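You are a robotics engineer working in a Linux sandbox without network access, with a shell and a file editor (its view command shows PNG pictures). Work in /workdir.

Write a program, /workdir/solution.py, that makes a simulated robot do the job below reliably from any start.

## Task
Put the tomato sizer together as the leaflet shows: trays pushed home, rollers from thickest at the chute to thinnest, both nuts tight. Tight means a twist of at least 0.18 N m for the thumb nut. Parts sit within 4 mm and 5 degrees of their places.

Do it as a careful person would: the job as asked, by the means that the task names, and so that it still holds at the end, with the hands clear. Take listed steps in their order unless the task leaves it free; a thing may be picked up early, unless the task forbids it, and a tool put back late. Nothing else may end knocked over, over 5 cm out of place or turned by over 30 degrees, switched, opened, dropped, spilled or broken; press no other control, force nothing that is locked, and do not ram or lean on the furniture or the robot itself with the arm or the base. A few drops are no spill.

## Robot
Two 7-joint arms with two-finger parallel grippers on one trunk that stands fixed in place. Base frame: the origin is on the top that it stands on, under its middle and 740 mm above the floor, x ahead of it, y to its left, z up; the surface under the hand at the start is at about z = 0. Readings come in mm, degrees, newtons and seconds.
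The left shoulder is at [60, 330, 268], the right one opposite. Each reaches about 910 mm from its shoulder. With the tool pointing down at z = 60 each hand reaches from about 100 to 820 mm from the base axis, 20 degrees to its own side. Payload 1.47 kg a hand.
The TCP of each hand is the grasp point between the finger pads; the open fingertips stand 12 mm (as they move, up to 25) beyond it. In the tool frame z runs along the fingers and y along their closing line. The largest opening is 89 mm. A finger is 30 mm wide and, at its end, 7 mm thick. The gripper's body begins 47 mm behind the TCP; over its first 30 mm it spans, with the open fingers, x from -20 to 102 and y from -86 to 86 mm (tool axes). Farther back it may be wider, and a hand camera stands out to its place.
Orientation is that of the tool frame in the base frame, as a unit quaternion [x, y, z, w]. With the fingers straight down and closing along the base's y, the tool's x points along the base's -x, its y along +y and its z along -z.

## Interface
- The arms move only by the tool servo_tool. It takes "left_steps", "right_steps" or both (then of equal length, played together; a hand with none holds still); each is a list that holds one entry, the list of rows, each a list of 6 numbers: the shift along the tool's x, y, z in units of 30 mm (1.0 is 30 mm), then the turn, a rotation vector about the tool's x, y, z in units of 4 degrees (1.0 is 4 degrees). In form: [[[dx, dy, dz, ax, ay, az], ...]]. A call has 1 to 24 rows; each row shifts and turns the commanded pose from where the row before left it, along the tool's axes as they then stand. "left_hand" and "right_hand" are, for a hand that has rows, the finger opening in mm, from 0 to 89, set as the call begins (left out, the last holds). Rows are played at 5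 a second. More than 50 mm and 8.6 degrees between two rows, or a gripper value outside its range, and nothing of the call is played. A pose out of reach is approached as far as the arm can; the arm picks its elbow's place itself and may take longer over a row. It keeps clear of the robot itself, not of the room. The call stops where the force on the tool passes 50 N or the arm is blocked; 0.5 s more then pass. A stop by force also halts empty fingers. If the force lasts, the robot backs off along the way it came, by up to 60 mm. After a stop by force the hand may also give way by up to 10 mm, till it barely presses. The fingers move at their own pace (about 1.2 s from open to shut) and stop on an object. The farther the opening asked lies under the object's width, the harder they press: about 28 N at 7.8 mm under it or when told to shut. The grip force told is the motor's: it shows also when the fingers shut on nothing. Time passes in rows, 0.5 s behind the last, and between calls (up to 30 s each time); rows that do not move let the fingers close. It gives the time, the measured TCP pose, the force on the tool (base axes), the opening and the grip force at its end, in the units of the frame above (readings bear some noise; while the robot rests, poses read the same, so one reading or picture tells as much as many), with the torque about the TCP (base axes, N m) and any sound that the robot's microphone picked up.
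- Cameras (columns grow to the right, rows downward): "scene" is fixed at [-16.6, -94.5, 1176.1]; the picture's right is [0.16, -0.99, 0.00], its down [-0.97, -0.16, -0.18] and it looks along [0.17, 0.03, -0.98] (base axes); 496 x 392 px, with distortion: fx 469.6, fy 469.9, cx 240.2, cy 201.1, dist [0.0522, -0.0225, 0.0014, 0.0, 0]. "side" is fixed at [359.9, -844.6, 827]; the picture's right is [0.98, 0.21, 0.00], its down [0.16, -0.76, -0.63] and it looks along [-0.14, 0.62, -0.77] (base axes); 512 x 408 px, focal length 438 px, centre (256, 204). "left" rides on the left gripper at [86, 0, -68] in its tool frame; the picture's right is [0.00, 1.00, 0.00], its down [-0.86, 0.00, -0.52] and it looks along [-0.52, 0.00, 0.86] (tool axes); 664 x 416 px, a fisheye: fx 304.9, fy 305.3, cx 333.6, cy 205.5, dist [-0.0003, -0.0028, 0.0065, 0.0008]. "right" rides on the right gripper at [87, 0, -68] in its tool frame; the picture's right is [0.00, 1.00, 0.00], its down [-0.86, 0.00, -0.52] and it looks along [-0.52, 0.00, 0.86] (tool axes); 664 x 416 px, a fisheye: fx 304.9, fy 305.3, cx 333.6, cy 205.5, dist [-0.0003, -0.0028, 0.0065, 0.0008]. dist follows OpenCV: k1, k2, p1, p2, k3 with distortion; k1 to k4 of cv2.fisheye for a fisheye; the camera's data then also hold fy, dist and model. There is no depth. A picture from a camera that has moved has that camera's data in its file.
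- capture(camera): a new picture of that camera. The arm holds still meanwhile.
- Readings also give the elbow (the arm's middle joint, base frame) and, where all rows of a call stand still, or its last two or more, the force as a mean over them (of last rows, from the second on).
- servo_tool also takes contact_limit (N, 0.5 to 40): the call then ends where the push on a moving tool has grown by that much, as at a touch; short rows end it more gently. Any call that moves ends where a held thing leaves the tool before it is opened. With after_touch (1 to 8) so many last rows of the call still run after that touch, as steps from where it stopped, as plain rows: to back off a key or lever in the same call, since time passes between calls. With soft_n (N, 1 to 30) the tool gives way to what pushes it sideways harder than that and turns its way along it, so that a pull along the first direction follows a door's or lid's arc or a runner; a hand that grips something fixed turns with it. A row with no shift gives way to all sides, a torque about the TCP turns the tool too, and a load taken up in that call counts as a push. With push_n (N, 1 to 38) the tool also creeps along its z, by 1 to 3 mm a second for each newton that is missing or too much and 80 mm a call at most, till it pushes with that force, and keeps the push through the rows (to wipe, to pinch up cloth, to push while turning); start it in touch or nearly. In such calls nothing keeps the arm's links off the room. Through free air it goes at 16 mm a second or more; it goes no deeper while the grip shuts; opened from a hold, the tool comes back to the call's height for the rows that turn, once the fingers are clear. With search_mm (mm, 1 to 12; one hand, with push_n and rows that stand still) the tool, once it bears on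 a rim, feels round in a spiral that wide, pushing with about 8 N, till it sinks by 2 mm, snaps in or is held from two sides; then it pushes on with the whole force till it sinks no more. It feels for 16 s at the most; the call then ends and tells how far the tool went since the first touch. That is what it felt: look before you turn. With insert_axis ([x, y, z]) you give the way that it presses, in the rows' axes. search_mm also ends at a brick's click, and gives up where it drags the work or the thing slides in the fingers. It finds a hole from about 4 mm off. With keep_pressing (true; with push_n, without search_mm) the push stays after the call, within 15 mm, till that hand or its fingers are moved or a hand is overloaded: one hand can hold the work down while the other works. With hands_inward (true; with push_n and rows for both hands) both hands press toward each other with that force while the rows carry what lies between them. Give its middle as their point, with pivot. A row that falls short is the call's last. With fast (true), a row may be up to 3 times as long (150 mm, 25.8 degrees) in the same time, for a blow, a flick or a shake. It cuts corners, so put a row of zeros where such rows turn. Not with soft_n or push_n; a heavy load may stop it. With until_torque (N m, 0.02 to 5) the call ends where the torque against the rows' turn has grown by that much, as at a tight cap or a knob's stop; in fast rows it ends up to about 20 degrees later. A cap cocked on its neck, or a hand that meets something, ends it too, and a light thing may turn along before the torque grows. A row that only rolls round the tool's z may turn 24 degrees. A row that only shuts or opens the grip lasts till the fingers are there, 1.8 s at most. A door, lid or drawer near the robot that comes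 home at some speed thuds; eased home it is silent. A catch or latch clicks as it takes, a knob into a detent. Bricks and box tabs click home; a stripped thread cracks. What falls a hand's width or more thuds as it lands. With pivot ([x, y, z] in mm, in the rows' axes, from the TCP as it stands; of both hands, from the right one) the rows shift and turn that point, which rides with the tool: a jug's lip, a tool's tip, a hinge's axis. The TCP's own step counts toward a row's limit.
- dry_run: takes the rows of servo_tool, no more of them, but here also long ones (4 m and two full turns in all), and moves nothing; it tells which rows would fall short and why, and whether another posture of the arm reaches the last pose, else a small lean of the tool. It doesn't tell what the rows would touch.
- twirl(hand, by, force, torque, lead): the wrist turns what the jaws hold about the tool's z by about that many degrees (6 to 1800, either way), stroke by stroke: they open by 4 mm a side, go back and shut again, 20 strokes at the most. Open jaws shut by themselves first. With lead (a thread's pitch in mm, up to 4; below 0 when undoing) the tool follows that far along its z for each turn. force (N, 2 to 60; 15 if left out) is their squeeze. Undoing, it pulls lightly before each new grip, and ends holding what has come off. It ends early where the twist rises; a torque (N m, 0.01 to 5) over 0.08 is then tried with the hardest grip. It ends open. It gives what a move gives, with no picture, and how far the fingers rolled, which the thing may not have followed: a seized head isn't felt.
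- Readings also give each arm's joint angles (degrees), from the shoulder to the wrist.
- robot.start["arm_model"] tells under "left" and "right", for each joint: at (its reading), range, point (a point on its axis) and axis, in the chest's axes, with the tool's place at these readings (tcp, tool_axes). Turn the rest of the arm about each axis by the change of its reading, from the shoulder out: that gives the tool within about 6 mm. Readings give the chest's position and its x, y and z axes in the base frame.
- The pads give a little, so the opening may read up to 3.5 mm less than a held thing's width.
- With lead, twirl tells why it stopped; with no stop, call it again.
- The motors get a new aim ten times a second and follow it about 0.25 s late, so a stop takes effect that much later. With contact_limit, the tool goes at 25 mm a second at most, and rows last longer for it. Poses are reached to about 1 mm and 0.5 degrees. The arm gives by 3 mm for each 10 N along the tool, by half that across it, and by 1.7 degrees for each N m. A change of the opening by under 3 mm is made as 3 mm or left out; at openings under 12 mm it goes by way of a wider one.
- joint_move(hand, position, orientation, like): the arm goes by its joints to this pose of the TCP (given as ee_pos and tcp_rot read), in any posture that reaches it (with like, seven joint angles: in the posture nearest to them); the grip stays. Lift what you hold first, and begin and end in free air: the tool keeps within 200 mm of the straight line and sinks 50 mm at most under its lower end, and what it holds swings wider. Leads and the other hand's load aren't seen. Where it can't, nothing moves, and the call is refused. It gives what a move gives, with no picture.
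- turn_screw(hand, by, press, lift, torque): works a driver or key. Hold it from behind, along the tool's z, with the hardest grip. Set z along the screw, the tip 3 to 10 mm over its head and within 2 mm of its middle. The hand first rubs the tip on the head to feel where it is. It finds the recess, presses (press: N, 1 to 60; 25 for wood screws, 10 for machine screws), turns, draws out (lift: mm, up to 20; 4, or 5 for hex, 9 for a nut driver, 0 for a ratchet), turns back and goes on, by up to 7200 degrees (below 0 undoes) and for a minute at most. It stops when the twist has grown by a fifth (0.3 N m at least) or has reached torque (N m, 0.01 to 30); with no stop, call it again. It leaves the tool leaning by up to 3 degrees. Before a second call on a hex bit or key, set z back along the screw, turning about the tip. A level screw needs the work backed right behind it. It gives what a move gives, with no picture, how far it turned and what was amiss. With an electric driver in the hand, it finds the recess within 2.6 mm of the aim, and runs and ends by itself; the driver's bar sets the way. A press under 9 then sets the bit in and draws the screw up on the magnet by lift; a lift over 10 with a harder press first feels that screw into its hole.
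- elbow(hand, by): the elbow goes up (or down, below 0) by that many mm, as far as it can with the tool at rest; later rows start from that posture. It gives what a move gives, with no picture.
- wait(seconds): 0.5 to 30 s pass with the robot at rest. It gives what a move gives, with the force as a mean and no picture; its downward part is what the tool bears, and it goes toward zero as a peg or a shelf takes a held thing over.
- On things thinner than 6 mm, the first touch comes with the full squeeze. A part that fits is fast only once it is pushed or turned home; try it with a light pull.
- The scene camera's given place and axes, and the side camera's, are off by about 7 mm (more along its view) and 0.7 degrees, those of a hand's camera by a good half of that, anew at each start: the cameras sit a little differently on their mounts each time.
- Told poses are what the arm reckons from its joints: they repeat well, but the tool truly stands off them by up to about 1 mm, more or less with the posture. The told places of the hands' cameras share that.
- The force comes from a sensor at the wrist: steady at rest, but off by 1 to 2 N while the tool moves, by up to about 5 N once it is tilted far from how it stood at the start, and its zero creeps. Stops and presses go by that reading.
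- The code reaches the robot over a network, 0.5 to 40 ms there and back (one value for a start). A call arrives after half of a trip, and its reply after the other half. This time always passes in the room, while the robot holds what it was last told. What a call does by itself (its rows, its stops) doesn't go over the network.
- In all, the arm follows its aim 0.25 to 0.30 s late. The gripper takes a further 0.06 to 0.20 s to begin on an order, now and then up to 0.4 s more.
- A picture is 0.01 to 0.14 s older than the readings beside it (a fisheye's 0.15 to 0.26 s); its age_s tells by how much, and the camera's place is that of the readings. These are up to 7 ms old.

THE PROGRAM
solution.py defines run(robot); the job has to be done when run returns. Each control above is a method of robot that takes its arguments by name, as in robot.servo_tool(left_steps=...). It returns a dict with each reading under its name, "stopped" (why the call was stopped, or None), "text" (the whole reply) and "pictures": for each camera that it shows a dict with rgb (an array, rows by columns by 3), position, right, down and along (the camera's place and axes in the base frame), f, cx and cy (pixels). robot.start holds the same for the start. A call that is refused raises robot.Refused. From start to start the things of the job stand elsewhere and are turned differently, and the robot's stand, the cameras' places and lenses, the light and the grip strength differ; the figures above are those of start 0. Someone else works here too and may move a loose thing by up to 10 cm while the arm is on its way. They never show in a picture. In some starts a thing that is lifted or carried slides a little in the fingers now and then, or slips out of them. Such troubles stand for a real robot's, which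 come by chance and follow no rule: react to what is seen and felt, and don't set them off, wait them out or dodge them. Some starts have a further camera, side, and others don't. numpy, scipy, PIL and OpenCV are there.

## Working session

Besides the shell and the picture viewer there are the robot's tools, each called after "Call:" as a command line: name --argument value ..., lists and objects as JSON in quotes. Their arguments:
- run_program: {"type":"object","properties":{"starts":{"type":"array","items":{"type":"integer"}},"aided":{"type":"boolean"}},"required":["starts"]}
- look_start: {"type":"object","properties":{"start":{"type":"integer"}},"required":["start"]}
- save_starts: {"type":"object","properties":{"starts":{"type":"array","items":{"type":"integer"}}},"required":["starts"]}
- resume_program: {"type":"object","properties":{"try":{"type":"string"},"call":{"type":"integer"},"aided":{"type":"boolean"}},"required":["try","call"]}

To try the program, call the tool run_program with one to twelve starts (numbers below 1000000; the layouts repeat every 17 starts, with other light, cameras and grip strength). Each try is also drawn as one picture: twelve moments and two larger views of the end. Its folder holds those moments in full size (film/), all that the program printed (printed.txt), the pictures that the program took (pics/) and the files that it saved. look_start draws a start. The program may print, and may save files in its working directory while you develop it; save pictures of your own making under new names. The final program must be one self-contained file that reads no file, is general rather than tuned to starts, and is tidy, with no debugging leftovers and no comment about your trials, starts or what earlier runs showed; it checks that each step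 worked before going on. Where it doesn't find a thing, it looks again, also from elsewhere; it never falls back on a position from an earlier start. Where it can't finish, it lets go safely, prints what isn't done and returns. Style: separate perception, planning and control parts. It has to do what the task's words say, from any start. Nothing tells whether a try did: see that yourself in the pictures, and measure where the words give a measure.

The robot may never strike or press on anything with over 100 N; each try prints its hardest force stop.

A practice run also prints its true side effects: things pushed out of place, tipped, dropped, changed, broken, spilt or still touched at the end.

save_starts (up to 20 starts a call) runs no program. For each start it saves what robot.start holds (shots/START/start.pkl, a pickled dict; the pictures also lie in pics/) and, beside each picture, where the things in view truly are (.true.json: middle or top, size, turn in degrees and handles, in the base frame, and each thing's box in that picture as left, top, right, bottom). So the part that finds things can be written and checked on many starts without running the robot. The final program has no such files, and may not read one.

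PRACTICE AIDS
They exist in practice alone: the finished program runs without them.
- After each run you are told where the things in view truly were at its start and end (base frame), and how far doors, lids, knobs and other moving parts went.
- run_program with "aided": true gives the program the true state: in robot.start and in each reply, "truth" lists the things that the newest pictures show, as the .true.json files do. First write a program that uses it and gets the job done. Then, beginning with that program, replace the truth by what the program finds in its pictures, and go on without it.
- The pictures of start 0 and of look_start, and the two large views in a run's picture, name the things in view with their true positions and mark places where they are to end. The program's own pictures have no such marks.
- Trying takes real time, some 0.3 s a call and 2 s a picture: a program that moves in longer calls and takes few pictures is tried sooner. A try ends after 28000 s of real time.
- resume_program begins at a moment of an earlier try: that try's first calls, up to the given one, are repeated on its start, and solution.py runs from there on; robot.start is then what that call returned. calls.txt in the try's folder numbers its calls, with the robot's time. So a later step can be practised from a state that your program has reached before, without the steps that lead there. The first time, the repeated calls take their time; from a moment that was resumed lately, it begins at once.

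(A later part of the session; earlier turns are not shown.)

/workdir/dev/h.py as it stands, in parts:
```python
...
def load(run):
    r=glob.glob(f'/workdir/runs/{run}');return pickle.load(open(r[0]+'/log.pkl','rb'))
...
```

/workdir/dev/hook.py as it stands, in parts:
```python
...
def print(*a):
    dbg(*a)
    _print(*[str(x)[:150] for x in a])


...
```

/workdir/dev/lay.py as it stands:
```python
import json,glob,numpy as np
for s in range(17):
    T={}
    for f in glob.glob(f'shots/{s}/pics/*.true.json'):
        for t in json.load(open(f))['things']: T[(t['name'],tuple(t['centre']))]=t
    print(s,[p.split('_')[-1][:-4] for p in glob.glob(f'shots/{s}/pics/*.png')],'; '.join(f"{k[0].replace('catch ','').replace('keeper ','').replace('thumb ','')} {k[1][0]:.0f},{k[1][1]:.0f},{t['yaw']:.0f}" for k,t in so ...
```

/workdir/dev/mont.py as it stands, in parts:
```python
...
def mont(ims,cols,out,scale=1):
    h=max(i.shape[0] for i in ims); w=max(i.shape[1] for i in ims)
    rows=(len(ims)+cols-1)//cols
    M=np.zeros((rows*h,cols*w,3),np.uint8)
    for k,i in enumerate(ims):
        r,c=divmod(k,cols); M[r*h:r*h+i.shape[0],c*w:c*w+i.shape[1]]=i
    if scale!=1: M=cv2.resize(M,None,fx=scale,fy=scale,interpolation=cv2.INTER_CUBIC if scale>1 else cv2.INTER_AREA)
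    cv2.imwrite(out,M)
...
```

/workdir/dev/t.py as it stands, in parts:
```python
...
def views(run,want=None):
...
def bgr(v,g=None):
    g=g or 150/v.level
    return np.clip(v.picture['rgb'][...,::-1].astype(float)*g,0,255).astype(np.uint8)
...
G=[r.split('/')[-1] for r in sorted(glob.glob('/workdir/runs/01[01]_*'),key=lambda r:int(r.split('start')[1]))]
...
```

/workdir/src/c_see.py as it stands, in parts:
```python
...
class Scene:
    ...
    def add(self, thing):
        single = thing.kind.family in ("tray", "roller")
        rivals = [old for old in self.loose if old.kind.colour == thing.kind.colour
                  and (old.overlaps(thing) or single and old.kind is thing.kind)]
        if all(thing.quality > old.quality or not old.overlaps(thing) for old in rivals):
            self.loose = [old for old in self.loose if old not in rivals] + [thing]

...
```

```bash
cd /workdir && ls runs/013_start0 runs/014_start3; cat runs/014_start1/dbg.txt | cut -c1-170; python dev/lay.py
```

```text
runs/013_start0:
calls.txt
film
film.png
log.pkl
pics
printed.txt
solution.py

runs/014_start3:
calls.txt
dbg.txt
film
film.png
log.pkl
pics
printed.txt
solution.py
calibrate right 3 [ 399.8 -354.9    0.1    0.     0.     0.2] 0.87 #24
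calibrate left 1 [ 400.2 -354.9    0.1    0.     0.    -0. ] 0.91 #34
known [('green tray', [310.0, -609.0, 0.0]), ('yellow tray', [232.0, -788.0, 0.0]), ('red tray', [192.0, -424.0, 0.0]), ('keeper bar', [480.0, -620.0, 0.0]), ('keeper bar
  try right green tray [ 360.2  -50.8   37.5 -128.1    0.    -0. ] [ 201.3    9.3   53.7 -189.1    0.    -0. ] 68.0 True True #55
PLAN green tray right 108.5 #57
  refit green tray [0.6 0.2 0.  0.  0.  0.2] 0.9 1.0 #59
  hold [ 0.4 -0.2  0.7 -0.  -0.2 -0.2] 0.77 #64
  hold [ 0.4 -0.   0.4 -0.   0.1 -0. ] 0.68 #69
  tray height -0.7 #72
  push -0.6 [-8.6  0.7  3.9] None #81
  confirm green tray [ 0.7 -0.5  0.7 -0.   0.2 -0.1] 0.94 0.68 #85
  try right red tray [ 167.6  -28.    37.5 -287.8    0.    -0. ] [ 215.9  -22.7   53.7 -157.     0.    -0. ] 68.0 True False #87
  try right red tray [ 171.7  -24.2   37.5 -291.6    0.    -0. ] [ 204.9  -24.1   53.7 -155.7    0.    -0. ] 68.0 True True #88
PLAN red tray right 162.4 #90
  refit red tray [0.6 1.4 0.  0.  0.  0.5] 0.96 1.0 #92
  hold [ 0.7  0.   0.6  0.  -0.1  0.1] 0.97 #97
  hold [-0.1 -0.2  0.4 -0.   0.1  0. ] 0.95 #103
  tray height -0.5 #106
  push -0.5 [-1.2 -0.4  0.8] stopped in row 11 (right hand): touch #115
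  confirm red tray [-0.2  0.9  0.8 -0.   0.  -0.1] 1.0 0.65 #119
  try right yellow tray [ 471.7  -67.1   37.2 -228.8   -0.    10. ] [ 196.6   -7.4   53.3 -172.3   -0.    10. ] 68.0 True False #121
  try right yellow tray [ 471.7  -67.1   37.2 -228.8   -0.    10. ] [ 196.6   -7.4   53.3 -172.3   -0.    10. ] 60.0 True False #122
  try right yellow tray [ 463.8  -66.    37.2 -229.9   -0.    10. ] [ 184.7   -7.9   53.3 -171.8   -0.    10. ] 68.0 True False #123
  try right yellow tray [ 463.8  -66.    37.2 -229.9   -0.    10. ] [ 184.7   -7.9   53.3 -171.8   -0.    10. ] 60.0 True False #124
  try right yellow tray [ 474.2  -67.5   37.5 -228.4    0.    -0. ] [ 200.5   -7.3   53.7 -172.5    0.    -0. ] 68.0 True True #125
PLAN yellow tray right 216.4 #126
  refit yellow tray [0.2 0.9 0.  0.  0.  0.2] 0.97 1.0 #128
  hold [-1.  -0.  -0.1  0.   0.3 -0.3] 0.96 #133
  hold [-0.1 -0.1  0.   0.   0.1  0.1] 0.77 #139
  tray height -0.2 #142
  push -0.8 [-1.5  0.1  0.4] stopped in row 10 (right hand): touch #151
  confirm yellow tray [ 0.9 -0.2  1.9 -0.   0.3 -0.1] 0.69 0.66 #155
  try right thickest roller [ 324.8   58.7   44.  -198.8   -0.    -0. ] [ 344.6    9.9  118.1 -189.7    0.    -0. ] 58.0 True True #157
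PLAN thickest roller right 265.4 #158
  refit thickest roller [ 1.2  1.   0.   0.   0.  -0.1] 0.91 1.0 #160
  hold [-1.1 -0.1 -0.1 -0.   0.  -0.1] 0.9 #165
  hold [ 0.3  0.  -0.1  0.  -0.  -0. ] 1.0 #170
  lay -0.2 [ 0.6 -0.7  0.4] #173
  confirm thickest roller [ 1.8  0.4  0.5  0.  -0.1  0.1] 0.91 1.0 #178
  try right thick roller [ 379.8   75.5   44.4 -215.7   -0.    -0. ] [ 339.7    0.5  118.6 -180.3    0.    -0. ] 52.0 True True #180
PLAN thick roller right 295.6 #181
  refit thick roller [-0.   0.5  0.   0.   0.   0. ] 0.96 1.0 #183
  hold [-0.  -0.1 -0.  -0.  -0.   0. ] 0.92 #188
  hold [-0.6 -0.   0.1  0.   0.1 -0.1] 0.98 #193
  lay 0.5 [ 0.6 -0.1 -0.1] #196
  confirm thick roller [ 2.5 -0.1  1.5  0.  -0.3  0.1] 0.91 1.0 #201
  try right thin roller [ 312.2   48.7   44.9 -188.8    0.    -0. ] [ 344.    -8.8  119.  -170.9    0.    -0. ] 46.0 True True #203
PLAN thin roller right 326.1 #204
  refit thin roller [-0.4  0.2  0.   0.   0.  -0.2] 0.93 1.0 #206
  hold [-0.6 -0.1  0.4  0.   0.8 -0.2] 0.81 #211
  hold [ 0.5 -0.1 -0.1 -0.  -0.   0.1] 1.0 #216
  lay 7.1 [ 2.3 -0.3 -1.7] #219
  feel [ 2.  -0.4 -0.5] None #220
  confirm thin roller [ 3.7 -0.3  1.8 -0.1 -0.4 -0.1] 0.92 1.0 #225
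  try right thinnest roller [ 349.1   67.9   44.9 -208.    -0.    -0. ] [ 357.2  -17.8  119.  -162.     0.    -0. ] 40.0 True True #227
PLAN thinnest roller right 373.5 #228
  refit thinnest roller [ 0.3  0.2  0.   0.   0.  -0.2] 0.93 1.0 #230
  hold [-1.5 -0.1 -0.  -0.   0.  -0.1] 0.76 #235
  hold [-0.3 -0.1  0.1 -0.   0.2  0. ] 1.0 #240
  lay -0.1 [ 1.4 -0.3  0.5] #243
  confirm thinnest roller [ 1.9 -0.4  1.2 -0.1 -0.2 -0.3] 0.94 1.0 #248
  try right keeper bar [ 510.9  -34.6   29.  -231.6    0.    -0. ] [ 392.6   -3.6  134.1 -266.2    0.    -0. ] 34.0 True True #250
PLAN back keeper bar right 404.6 #251
  refit keeper bar [ 0.4 -0.7  0.   0.   0.  -0.2] 1.0 0.88 #253
  hold [ 0.4 -0.1 -0.1 -0.  -0.2  0. ] 0.99 #258
  hold [ 0.1  0.1 -0.1 -0.  -0.1 -0. ] 1.0 #263
  lay 0.1 [1.4 0.1 0.6] #266
  confirm back keeper bar [-2.3 -0.6  2.5 -0.  -0.1  0.3] 0.95 0.87 #271
  try right keeper bar [ 460.9  -39.2   29.  -239.    -0.    -0. ] [ 288.9   -5.   134.1 -264.8    0.    -0. ] 34.0 True True #273
PLAN front keeper bar right 432.6 #274
  refit keeper bar [ 0.  -0.1  0.   0.   0.   0.1] 1.0 0.88 #276
  hold [ 0.4 -0.1  0.1 -0.  -0.1 -0.1] 1.0 #281
  hold [-0. -0.  0. -0.  0.  0.] 0.99 #286
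  lay 0.6 [ 1.3 -0.3  0.9] #289
  confirm front keeper bar [-1.2 -1.   2.5  0.  -0.1 -0.1] 0.95 0.87 #294
  try right thumb nut [ 451.3   32.9   29.4 -262.3    0.    -0. ] [ 392.6   -3.6  135.5 -136.2   -0.    -0. ] 46.0 True True #296
PLAN back thumb nut right 462.2 #297
  refit thumb nut [0.6 1.3 0.  0.  0.  1.2] 0.87 1.0 #299
  hold [-1.4 -0.  -0.   0.  -0.  -0. ] 0.48 #304
  hold [ 1.1 -0.1 -0.1  0.  -0.   0. ] 0.63 #309
  nut touch 6.0 [ 1.6 -0.5  0.2] [ 0.1 -0.1] #312
  nut start 5.4 5.5 [ 1.1  0.  -0.3] stopped in row 6 (right hand): touch #314
  twirl [-0.5  0.2  4.7] None ['chest axes: [[1.0, 0.0, 0.0], [0.0, 1.0, 0.0], [0.0, 0.0, 1.0]]', 'fingers rolled: 950.0'] #316
  twirl [-1.  -0.3  1.1] None ['chest axes: [[1.0, 0.0, 0.0], [0.0, 1.0, 0.0], [0.0, 0.0, 1.0]]', 'fingers rolled: 900.0'] #317
  twirl [ 0.4 -0.1 -0.9] None ['chest axes: [[1.0, 0.0, 0.0], [0.0, 1.0, 0.0], [0.0, 0.0, 1.0]]', 'fingers rolled: 366.0'] #318
  twirl [ 0.5 -0.2 -1.1] the twist at the wrist rose to the torque asked for ['fingers rolled: 1.0', 'strokes: 2'] #319
  confirm back thumb nut [ 0.8 -0.1  1.4 -0.2 -0.2 -0. ] 0.3 1.0 #324
  try right thumb nut [ 652.5   26.9   29.4 -276.8    0.    -0. ] [ 288.9   -5.   135.5 -124.8    0.    -0. ] 46.0 True True #326
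PLAN front thumb nut right 705.7 #327
  refit thumb nut [0.4 0.5 0.  0.  0.  0.2] 0.91 1.0 #329
  hold [-0. -0. -0. -0.  0.  0.] 0.46 #334
  hold [ 0.5 -0.  -0.1 -0.  -0.  -0. ] 0.96 #340
  nut touch 6.7 [1.5 0.3 0.1] [-0.   0.4] #343
  nut start 6.2 6.2 [0.7 0.6 0. ] stopped in row 5 (right hand): touch #345
  twirl [0.6 1.3 3. ] None ['chest axes: [[1.0, 0.0, 0.0], [0.0, 1.0, 0.0], [0.0, 0.0, 1.0]]', 'fingers rolled: 1020.0'] #347
  twirl [-0.2  0.8  1. ] None ['chest axes: [[1.0, 0.0, 0.0], [0.0, 1.0, 0.0], [0.0, 0.0, 1.0]]', 'fingers rolled: 900.0'] #348
  twirl [0.1 1.6 0.5] the twist at the wrist rose to the torque asked for ['fingers rolled: 113.0', 'strokes: 3'] #349
  confirm front thumb nut [-0.3 -0.4  1.1 -0.1  0.   0. ] 0.35 1.0 #354
The sizer is put together. #356
0 ['scene', 'left', 'right', 'side'] tray 118,-190,42; tray 179,-525,-21; tray 262,-387,-93; bar 366,-418,-92; bar 420,-410,-89; leaflet 579,-105,-90; roller rack 299,277,-117; nut 395,95,100; nut 475,181,122
1 ['scene', 'left', 'right', 'side'] tray 203,-415,134; tray 238,-776,154; tray 297,-609,-89; bar 417,-622,-98; bar 480,-620,94; peel plate 425,225,-90; plate stand 425,225,-90; retaining cap 345,190,-90; roller rack 211,-30,-50; nut 439,-84,-82; nut 643,-34,125
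2 ['scene', 'left', 'right', 'side'] tray 201,-246,-101; tray 227,-96,-99; tray 264,-367,-132; bar 405,-337,-93; bar 446,-304,-91; leaflet 591,58,-87; roller rack 223,270,-105; nut 557,415,-143; nut 587,341,25
3 ['scene', 'left', 'right', 'side'] tray 80,-499,-105; tray 198,-207,23; tray 343,-479,-14; bar 420,-462,-91; bar 475,-492,-90; leaflet 610,-175,-90; roller rack 243,189,-127; nut 473,47,103; nut 495,176,-45
4 ['scene', 'left', 'right', 'side'] tray 220,-467,63; tray 252,-316,53; tray 292,-624,-40; bar 420,-456,-85; bar 614,-536,-133; leaflet 621,-173,-87; roller rack 193,125,-106; nut 323,175,-98; nut 422,74,35
5 ['scene', 'left', 'right', 'side'] tray 171,-119,143; tray 198,-286,-112; tray 400,-244,-117; bar 338,-413,-11; bar 524,-348,-93; leaflet 606,23,-90; peel plate 425,625,-90; retaining cap 345,590,-90; roller rack 269,342,-65; nut 457,387,-148; nut 531,285,-97
6 ['scene', 'left', 'right', 'side'] tray 161,-108,-135; tray 256,-358,-69; tray 343,-504,10; bar 433,-405,-83; bar 492,-313,-95; leaflet 629,-55,-90; roller rack 272,236,-74; nut 395,342,36; nut 429,163,133
7 ['scene', 'left', 'right', 'side'] tray 159,-193,152; tray 227,-510,-79; tray 314,-376,-103; bar 419,-382,-94; bar 513,-385,-71; leaflet 603,-33,-87; roller rack 242,246,-86; nut 342,186,83; nut 366,336,87
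8 ['scene', 'left', 'right', 'side'] tray 134,-47,-144; tray 251,-298,91; tray 303,-431,81; bar 403,-318,-92; bar 547,-344,147; leaflet 624,-2,-92; roller rack 334,324,-85; nut 455,437,145; nut 457,203,172
9 ['scene', 'left', 'right', 'side'] tray 238,-189,29; tray 310,-572,-103; tray 312,-436,-118; bar 424,-502,-92; bar 567,-514,-137; leaflet 629,-155,-90; roller rack 208,149,-94; nut 390,139,-124; nut 439,211,127
10 ['scene', 'left', 'right', 'side'] tray 192,-828,-62; tray 192,-560,-73; tray 354,-751,93; bar 460,-761,-88; bar 501,-768,-89; peel plate 425,125,-90; plate stand 425,125,-90; retaining cap 345,90,-90; roller rack 204,-132,-77; nut 467,-205,-90; nut 511,-132,-165
11 ['scene', 'left', 'right', 'side'] tray 85,-104,-103; tray 211,-471,62; tray 219,-307,46; bar 382,-380,-104; bar 471,-368,86; leaflet 546,11,-92; roller rack 186,148,-109; nut 368,318,98; nut 406,226,-90
12 ['scene', 'left', 'right', 'side'] tray 116,-714,-162; tray 252,-640,91; tray 342,-869,-139; bar 463,-767,-76; bar 569,-777,111; peel plate 425,125,-90; retaining cap 345,90,-90; roller rack 243,-123,-55; nut 412,-209,-140; nut 568,-112,41
13 ['scene', 'left', 'right', 'side'] tray 206,-208,111; tray 232,-315,86; tray 283,-450,77; bar 410,-360,-90; bar 576,-394,-134; leaflet 598,-59,-99; peel plate 425,525,-90; retaining cap 345,490,-90; roller rack 376,308,-77; nut 547,206,-57; nut 609,234,-99
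14 ['scene', 'left', 'right', 'side'] tray 187,-518,-95; tray 219,-309,-164; tray 237,-699,57; bar 400,-572,-90; bar 588,-604,-145; leaflet 621,-260,-89; roller rack 186,-61,-97; nut 350,91,14; nut 481,55,147
15 ['scene', 'left', 'right', 'side'] tray 218,-332,-117; tray 247,-462,-99; tray 281,-569,-95; bar 444,-505,-88; bar 486,-289,-90; leaflet 621,-172,-92; retaining cap 345,390,-90; roller rack 240,166,-60; nut 448,130,54; nut 540,132,142
16 ['scene', 'left', 'right', 'side'] tray 104,-479,-103; tray 130,-179,-152; tray 207,-370,-71; bar 337,-446,-90; bar 466,-488,36; leaflet 567,-126,-89; roller rack 247,231,-120; nut 387,122,12; nut 558,194,-98
```

```bash
cd /workdir && cat src/a_base.py src/b_models.py src/c_see.py > dev/sol.py && cat > dev/leaf.py <<'E'
from t import *
ims=[]
for run in G[:12]:
    vs=views(run,('leaflet',))
    if vs: ims.append(np.ascontiguousarray(bgr(vs[0])[::-1,::-1]))
print(len(ims),G)
mont(ims,3,'v/m1.png',.8)
E
cd dev && python leaf.py 2>&1 | tail -3; cd ..; ls v dev/v 2>/dev/null; cat dev/mont.py
```

```text
11 ['011_start17', '011_start18', '010_start19', '011_start20', '011_start22', '011_start25', '010_start27', '011_start28', '011_start30', '011_start31', '011_start32']
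v:
a.png
m1.png
m2.png
import cv2,sys,numpy as np
def mont(ims,cols,out,scale=1):
    h=max(i.shape[0] for i in ims); w=max(i.shape[1] for i in ims)
    rows=(len(ims)+cols-1)//cols
    M=np.zeros((rows*h,cols*w,3),np.uint8)
    for k,i in enumerate(ims):
        r,c=divmod(k,cols); M[r*h:r*h+i.shape[0],c*w:c*w+i.shape[1]]=i
    if scale!=1: M=cv2.resize(M,None,fx=scale,fy=scale,interpolation=cv2.INTER_CUBIC if scale>1 else cv2.INTER_AREA)
    cv2.imwrite(out,M)
if __name__=='__main__':
    mont([cv2.imread(f) for f in sys.argv[4:]],int(sys.argv[2]),sys.argv[1],float(sys.argv[3]))
```

```bash
cd /workdir && python dev/leaf.py 2>&1 | tail -1
```

```text
11 ['011_start17', '011_start18', '010_start19', '011_start20', '011_start22', '011_start25', '010_start27', '011_start28', '011_start30', '011_start31', '011_start32']
```

View /workdir/v/m1.png

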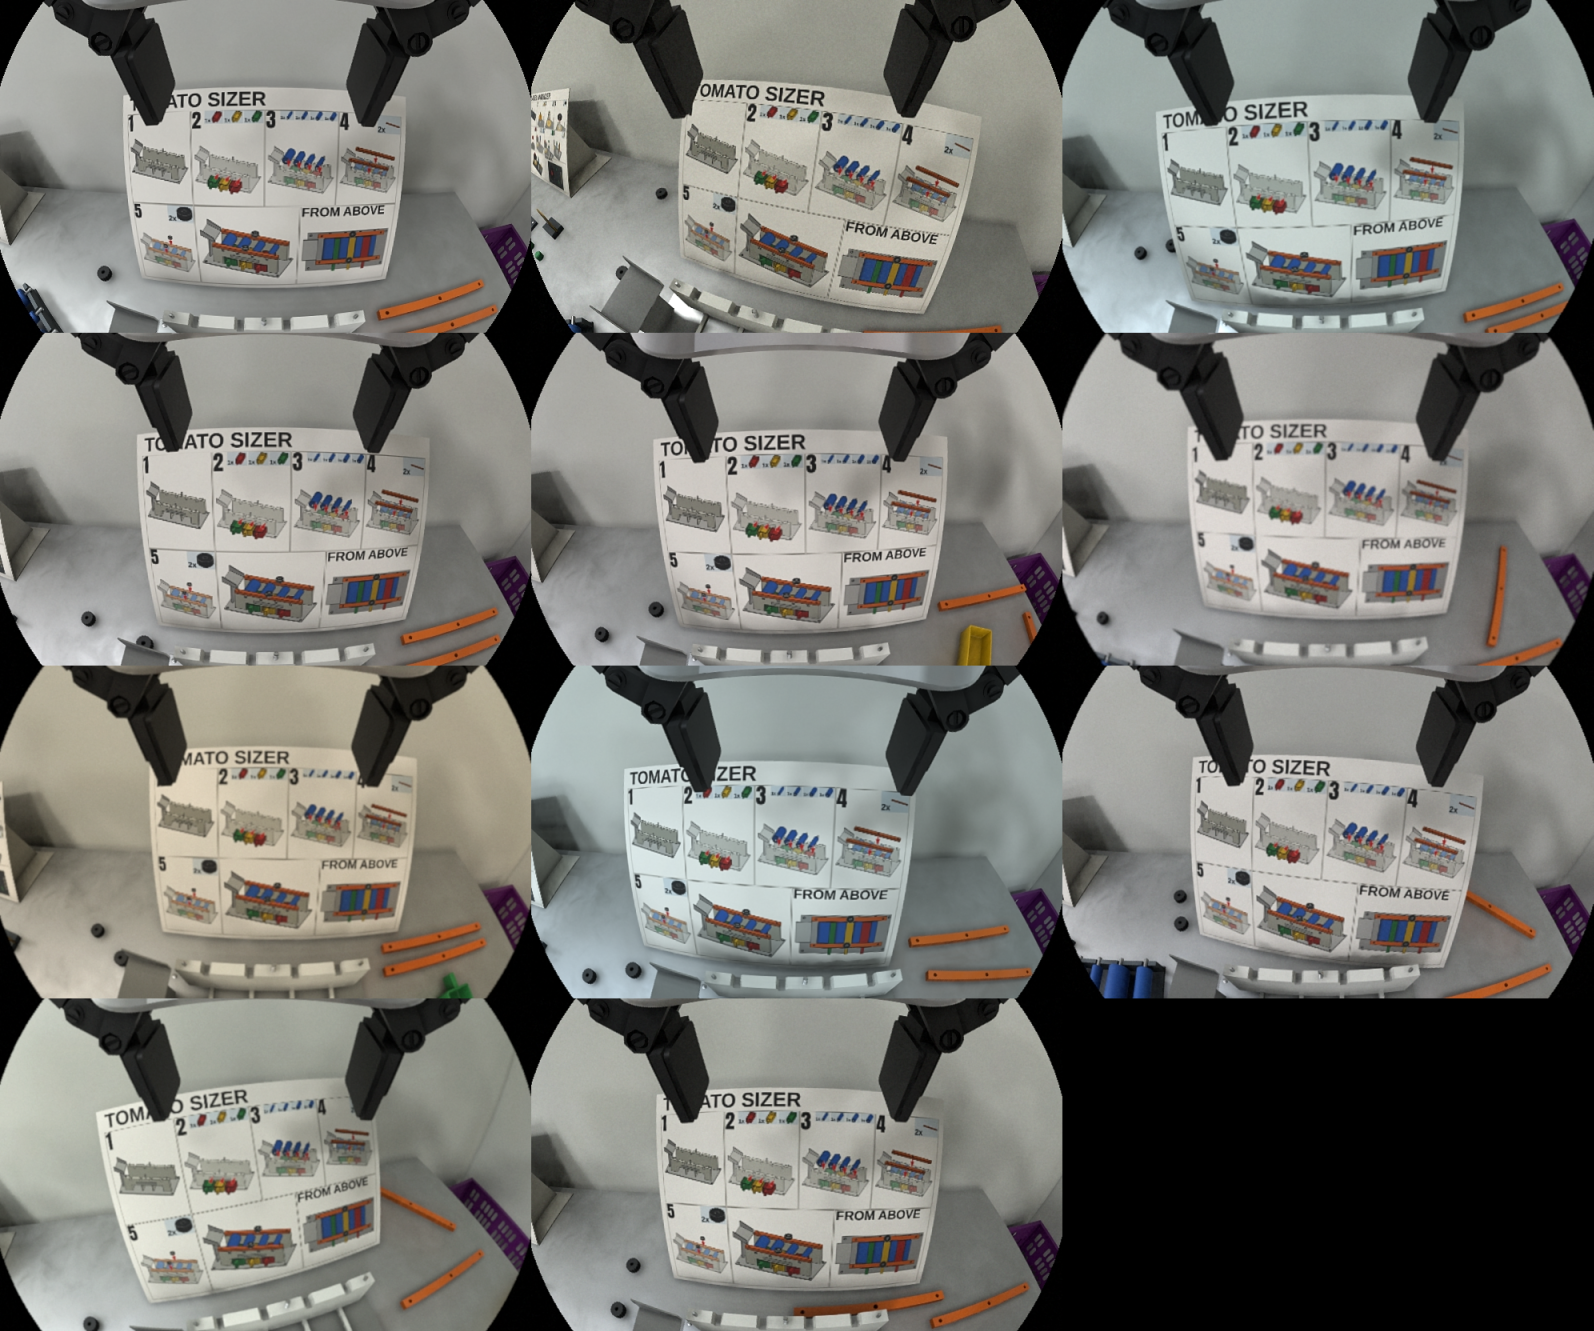

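```bash
cd /workdir && grep -h "  try" runs/014_*/dbg.txt | python -c "
import sys,re
seen=set()
for l in sys.stdin:
    v=re.findall(r'\[([^\]]*)\]',l);a=list(map(float,v[0].split()));b=list(map(float,v[1].split()))
    ok=l.split()[-3:-1]
    k=(l.split()[1],round(a[0],-1),round(a[1],-1),round(b[0],-1),ok[1])
    if k in seen: continue
    seen.add(k)
    if ok[1]=='False' or a[0]<220 or a[0]>600 or b[0]<220: print(l.split()[1],l.split()[3][:6],[round(x) for x in a],[round(x) for x in b],ok)
" | head -70
python - <<'E'
import pickle,collections,re
c=collections.Counter()
for s in range(1,7):
    L=pickle.load(open(f'/workdir/runs/014_start{s}/log.pkl','rb'))
    for n,kw,r in L:
        if n=='dry_run': c[re.sub(r'[-\d.]+','N',r.get('text',str(r)))[:330]]+=1
for k,v in c.most_common(12): print(v,k)
import numpy as np
print(L[0][2]['arm_model']['right'])
E
```

```text
right tray [360, -51, 38, -128, 0, 0] [201, 9, 54, -189, 0, 0] ['True', 'True']
right tray [168, -28, 38, -288, 0, 0] [216, -23, 54, -157, 0, 0] ['True', 'False']
right tray [172, -24, 38, -292, 0, 0] [205, -24, 54, -156, 0, 0] ['True', 'True']
right tray [472, -67, 37, -229, 0, 10] [197, -7, 53, -172, 0, 10] ['True', 'False']
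right tray [464, -66, 37, -230, 0, 10] [185, -8, 53, -172, 0, 10] ['True', 'False']
right tray [474, -68, 38, -228, 0, 0] [200, -7, 54, -172, 0, 0] ['True', 'True']
right nut [652, 27, 29, -277, 0, 0] [289, -5, 136, -125, 0, 0] ['True', 'True']
left tray [590, -77, 38, -246, 0, 0] [302, -49, 54, -229, 0, 0] ['True', 'False']
left tray [585, -78, 38, -248, 0, 0] [295, -50, 54, -231, 0, 0] ['True', 'False']
right tray [161, 32, 37, -222, 0, -10] [478, 65, 53, -245, 0, -10] ['True', 'True']
right tray [205, -10, 37, -32, 0, 10] [426, 62, 53, -62, 0, 10] ['True', 'True']
right roller [593, 75, 44, -269, 0, 0] [571, 54, 118, -234, 0, 0] ['True', 'False']
left roller [179, -29, 44, -195, 0, 0] [395, -30, 118, -211, 0, 0] ['True', 'False']
left roller [185, -29, 43, -194, 0, -14] [400, -30, 117, -210, 0, -14] ['True', 'True']
left roller [193, 7, 44, -159, 0, -14] [431, -36, 118, -217, 0, -14] ['True', 'True']
left roller [208, -44, 44, -210, 0, -14] [467, -42, 118, -222, 0, -14] ['True', 'True']
left roller [181, -10, 44, -176, 0, -14] [506, -47, 118, -227, 0, -14] ['True', 'True']
right tray [182, 40, 38, -107, 0, 0] [231, 30, 54, -210, 0, 0] ['True', 'True']
right tray [167, -87, 37, -108, 0, 10] [262, 42, 54, -222, 0, 10] ['True', 'False']
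right tray [166, -89, 37, -287, 0, 10] [259, 42, 54, -42, 0, 10] ['True', 'True']
right tray [164, -87, 37, -111, 0, 10] [262, 42, 54, -222, 0, 10] ['True', 'False']
right tray [163, -89, 37, -289, 0, 10] [259, 42, 54, -42, 0, 10] ['True', 'True']
left nut [415, -24, 30, -203, 0, 0] [624, -51, 136, -231, 0, 0] ['True', 'False']
left nut [452, -22, 30, -111, 0, 0] [624, -51, 136, -231, 0, 0] ['True', 'False']
right tray [198, 3, 38, -40, 0, 0] [230, 30, 53, -211, 0, 0] ['True', 'False']
right tray [207, 0, 38, -38, 0, 0] [220, 32, 53, -212, 0, 0] ['True', 'False']
right tray [204, 1, 37, -218, 0, 10] [223, 32, 53, -32, 0, 10] ['True', 'False']
right tray [194, 3, 37, -41, 0, -10] [234, 30, 53, -210, 0, -10] ['True', 'False']
left tray [680, -73, 38, -216, 0, 0] [578, -70, 53, -70, 0, 0] ['True', 'False']
left tray [687, -73, 37, -215, 0, 10] [575, -71, 53, -70, 0, 10] ['True', 'True']
left roller [195, -38, 31, -202, 0, 0] [570, -53, 118, -233, 0, 0] ['True', 'True']
left roller [204, -37, 44, -201, 0, -14] [573, -53, 117, -233, 0, -14] ['True', 'True']
left tray [628, -78, 38, -237, 0, 0] [302, -49, 54, -229, 0, 0] ['True', 'False']
left tray [621, -79, 38, -238, 0, 0] [295, -51, 54, -231, 0, 0] ['True', 'False']
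right tray [141, 18, 37, -220, 0, -10] [478, 65, 53, -245, 0, -10] ['True', 'True']
right tray [190, -9, 38, -150, 0, 0] [388, 59, 54, -239, 0, 0] ['True', 'False']
right tray [194, -8, 37, -151, 0, -10] [390, 59, 54, -239, 0, -10] ['True', 'True']
left roller [193, -2, 44, -199, 0, -14] [497, -46, 119, -226, 0, -14] ['True', 'True']
left roller [214, -18, 45, -214, 0, 0] [580, -54, 120, -234, 0, 0] ['True', 'True']
215 every row is in reach
47 left hand would fall short: row N, N, N, N (row N: the arm would meet the other arm; short by N mm and N degrees; another posture of the arm reaches the last pose)
43 left hand would fall short: row N, N, N, N (row N: the arm would meet the robot's body; short by N mm and N degrees; another posture of the arm reaches the last pose)
30 left hand would fall short: row N, N, N, N, N, N, N, N (row N: the arm would meet the other arm; short by N mm and N degrees; another posture of the arm reaches the last pose)
16 left hand would fall short: row N, N, N, N, N, N, N (row N: the arm would meet the other arm; short by N mm and N degrees; another posture of the arm reaches the last pose)
8 right hand would fall short: row N, N, N (row N: the arm would meet the robot's body; short by N mm and N degrees; another posture of the arm reaches the last pose)
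6 right hand would fall short: row N, N (row N: the arm would meet the robot's body; short by N mm and N degrees; another posture of the arm reaches the last pose)
5 right hand would fall short: row N, N (row N: joint N, N at its end (N is at the shoulder); short by N mm and N degrees; another posture of the arm reaches the last pose)
5 left hand would fall short: row N, N, N, N, N, N, N (row N: joint N, N at its end (N is at the shoulder); short by N mm and N degrees; another posture of the arm reaches the last pose)
5 right hand would fall short: row N, N, N, N (row N: the arm would meet the robot's body; short by N mm and N degrees; another posture of the arm reaches the last pose)
5 left hand would fall short: row N, N, N, N, N, N, N, N, N, N, N, N, N, N, N, N (row N: the arm would meet the other arm; short by N mm and N degrees; another posture of the arm reaches the last pose)
4 right hand would fall short: row N (row N: joint N, N at its end (N is at the shoulder); short by N mm and N degrees; another posture of the arm reaches the last pose)
{'at': [47.46, -17.4, -10.05, 117.0, -3.03, 80.15, -141.6], 'range': [[-175.0, 175.0], [-116.0, 118.0], [-175.0, 175.0], [-3.0, 181.0], [-175.0, 175.0], [-95.0, 178.0], [-175.0, 175.0]], 'point': [[60.0, -330.0, 0.0], [60.0, -330.0, 0.0], [0.8, -394.5, 279.6], [40.9, -364.4, 295.1], [318.3, -149.9, 312.8], [318.3, -149.9, 312.8], [377.9, -102.7, 215.8]], 'axis': [[0.0, 0.0, 1.0], [-0.7368, 0.6761, 0.0], [-0.2022, -0.2203, 0.9543], [-0.6128, 0.7885, 0.0522], [0.7724, 0.6117, -0.171], [-0.6208, 0.784, 0.0], [0.0, 0.0001, -1.0]], 'slides': [False, False, False, False, False, False, False], 'tcp': [377.9, -102.7, 66.0], 'tool_axes': [[-1.0, 0.0005, 0.0], [0.0005, 1.0, 0.0001], [0.0, 0.0001, -1.0]]}
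```

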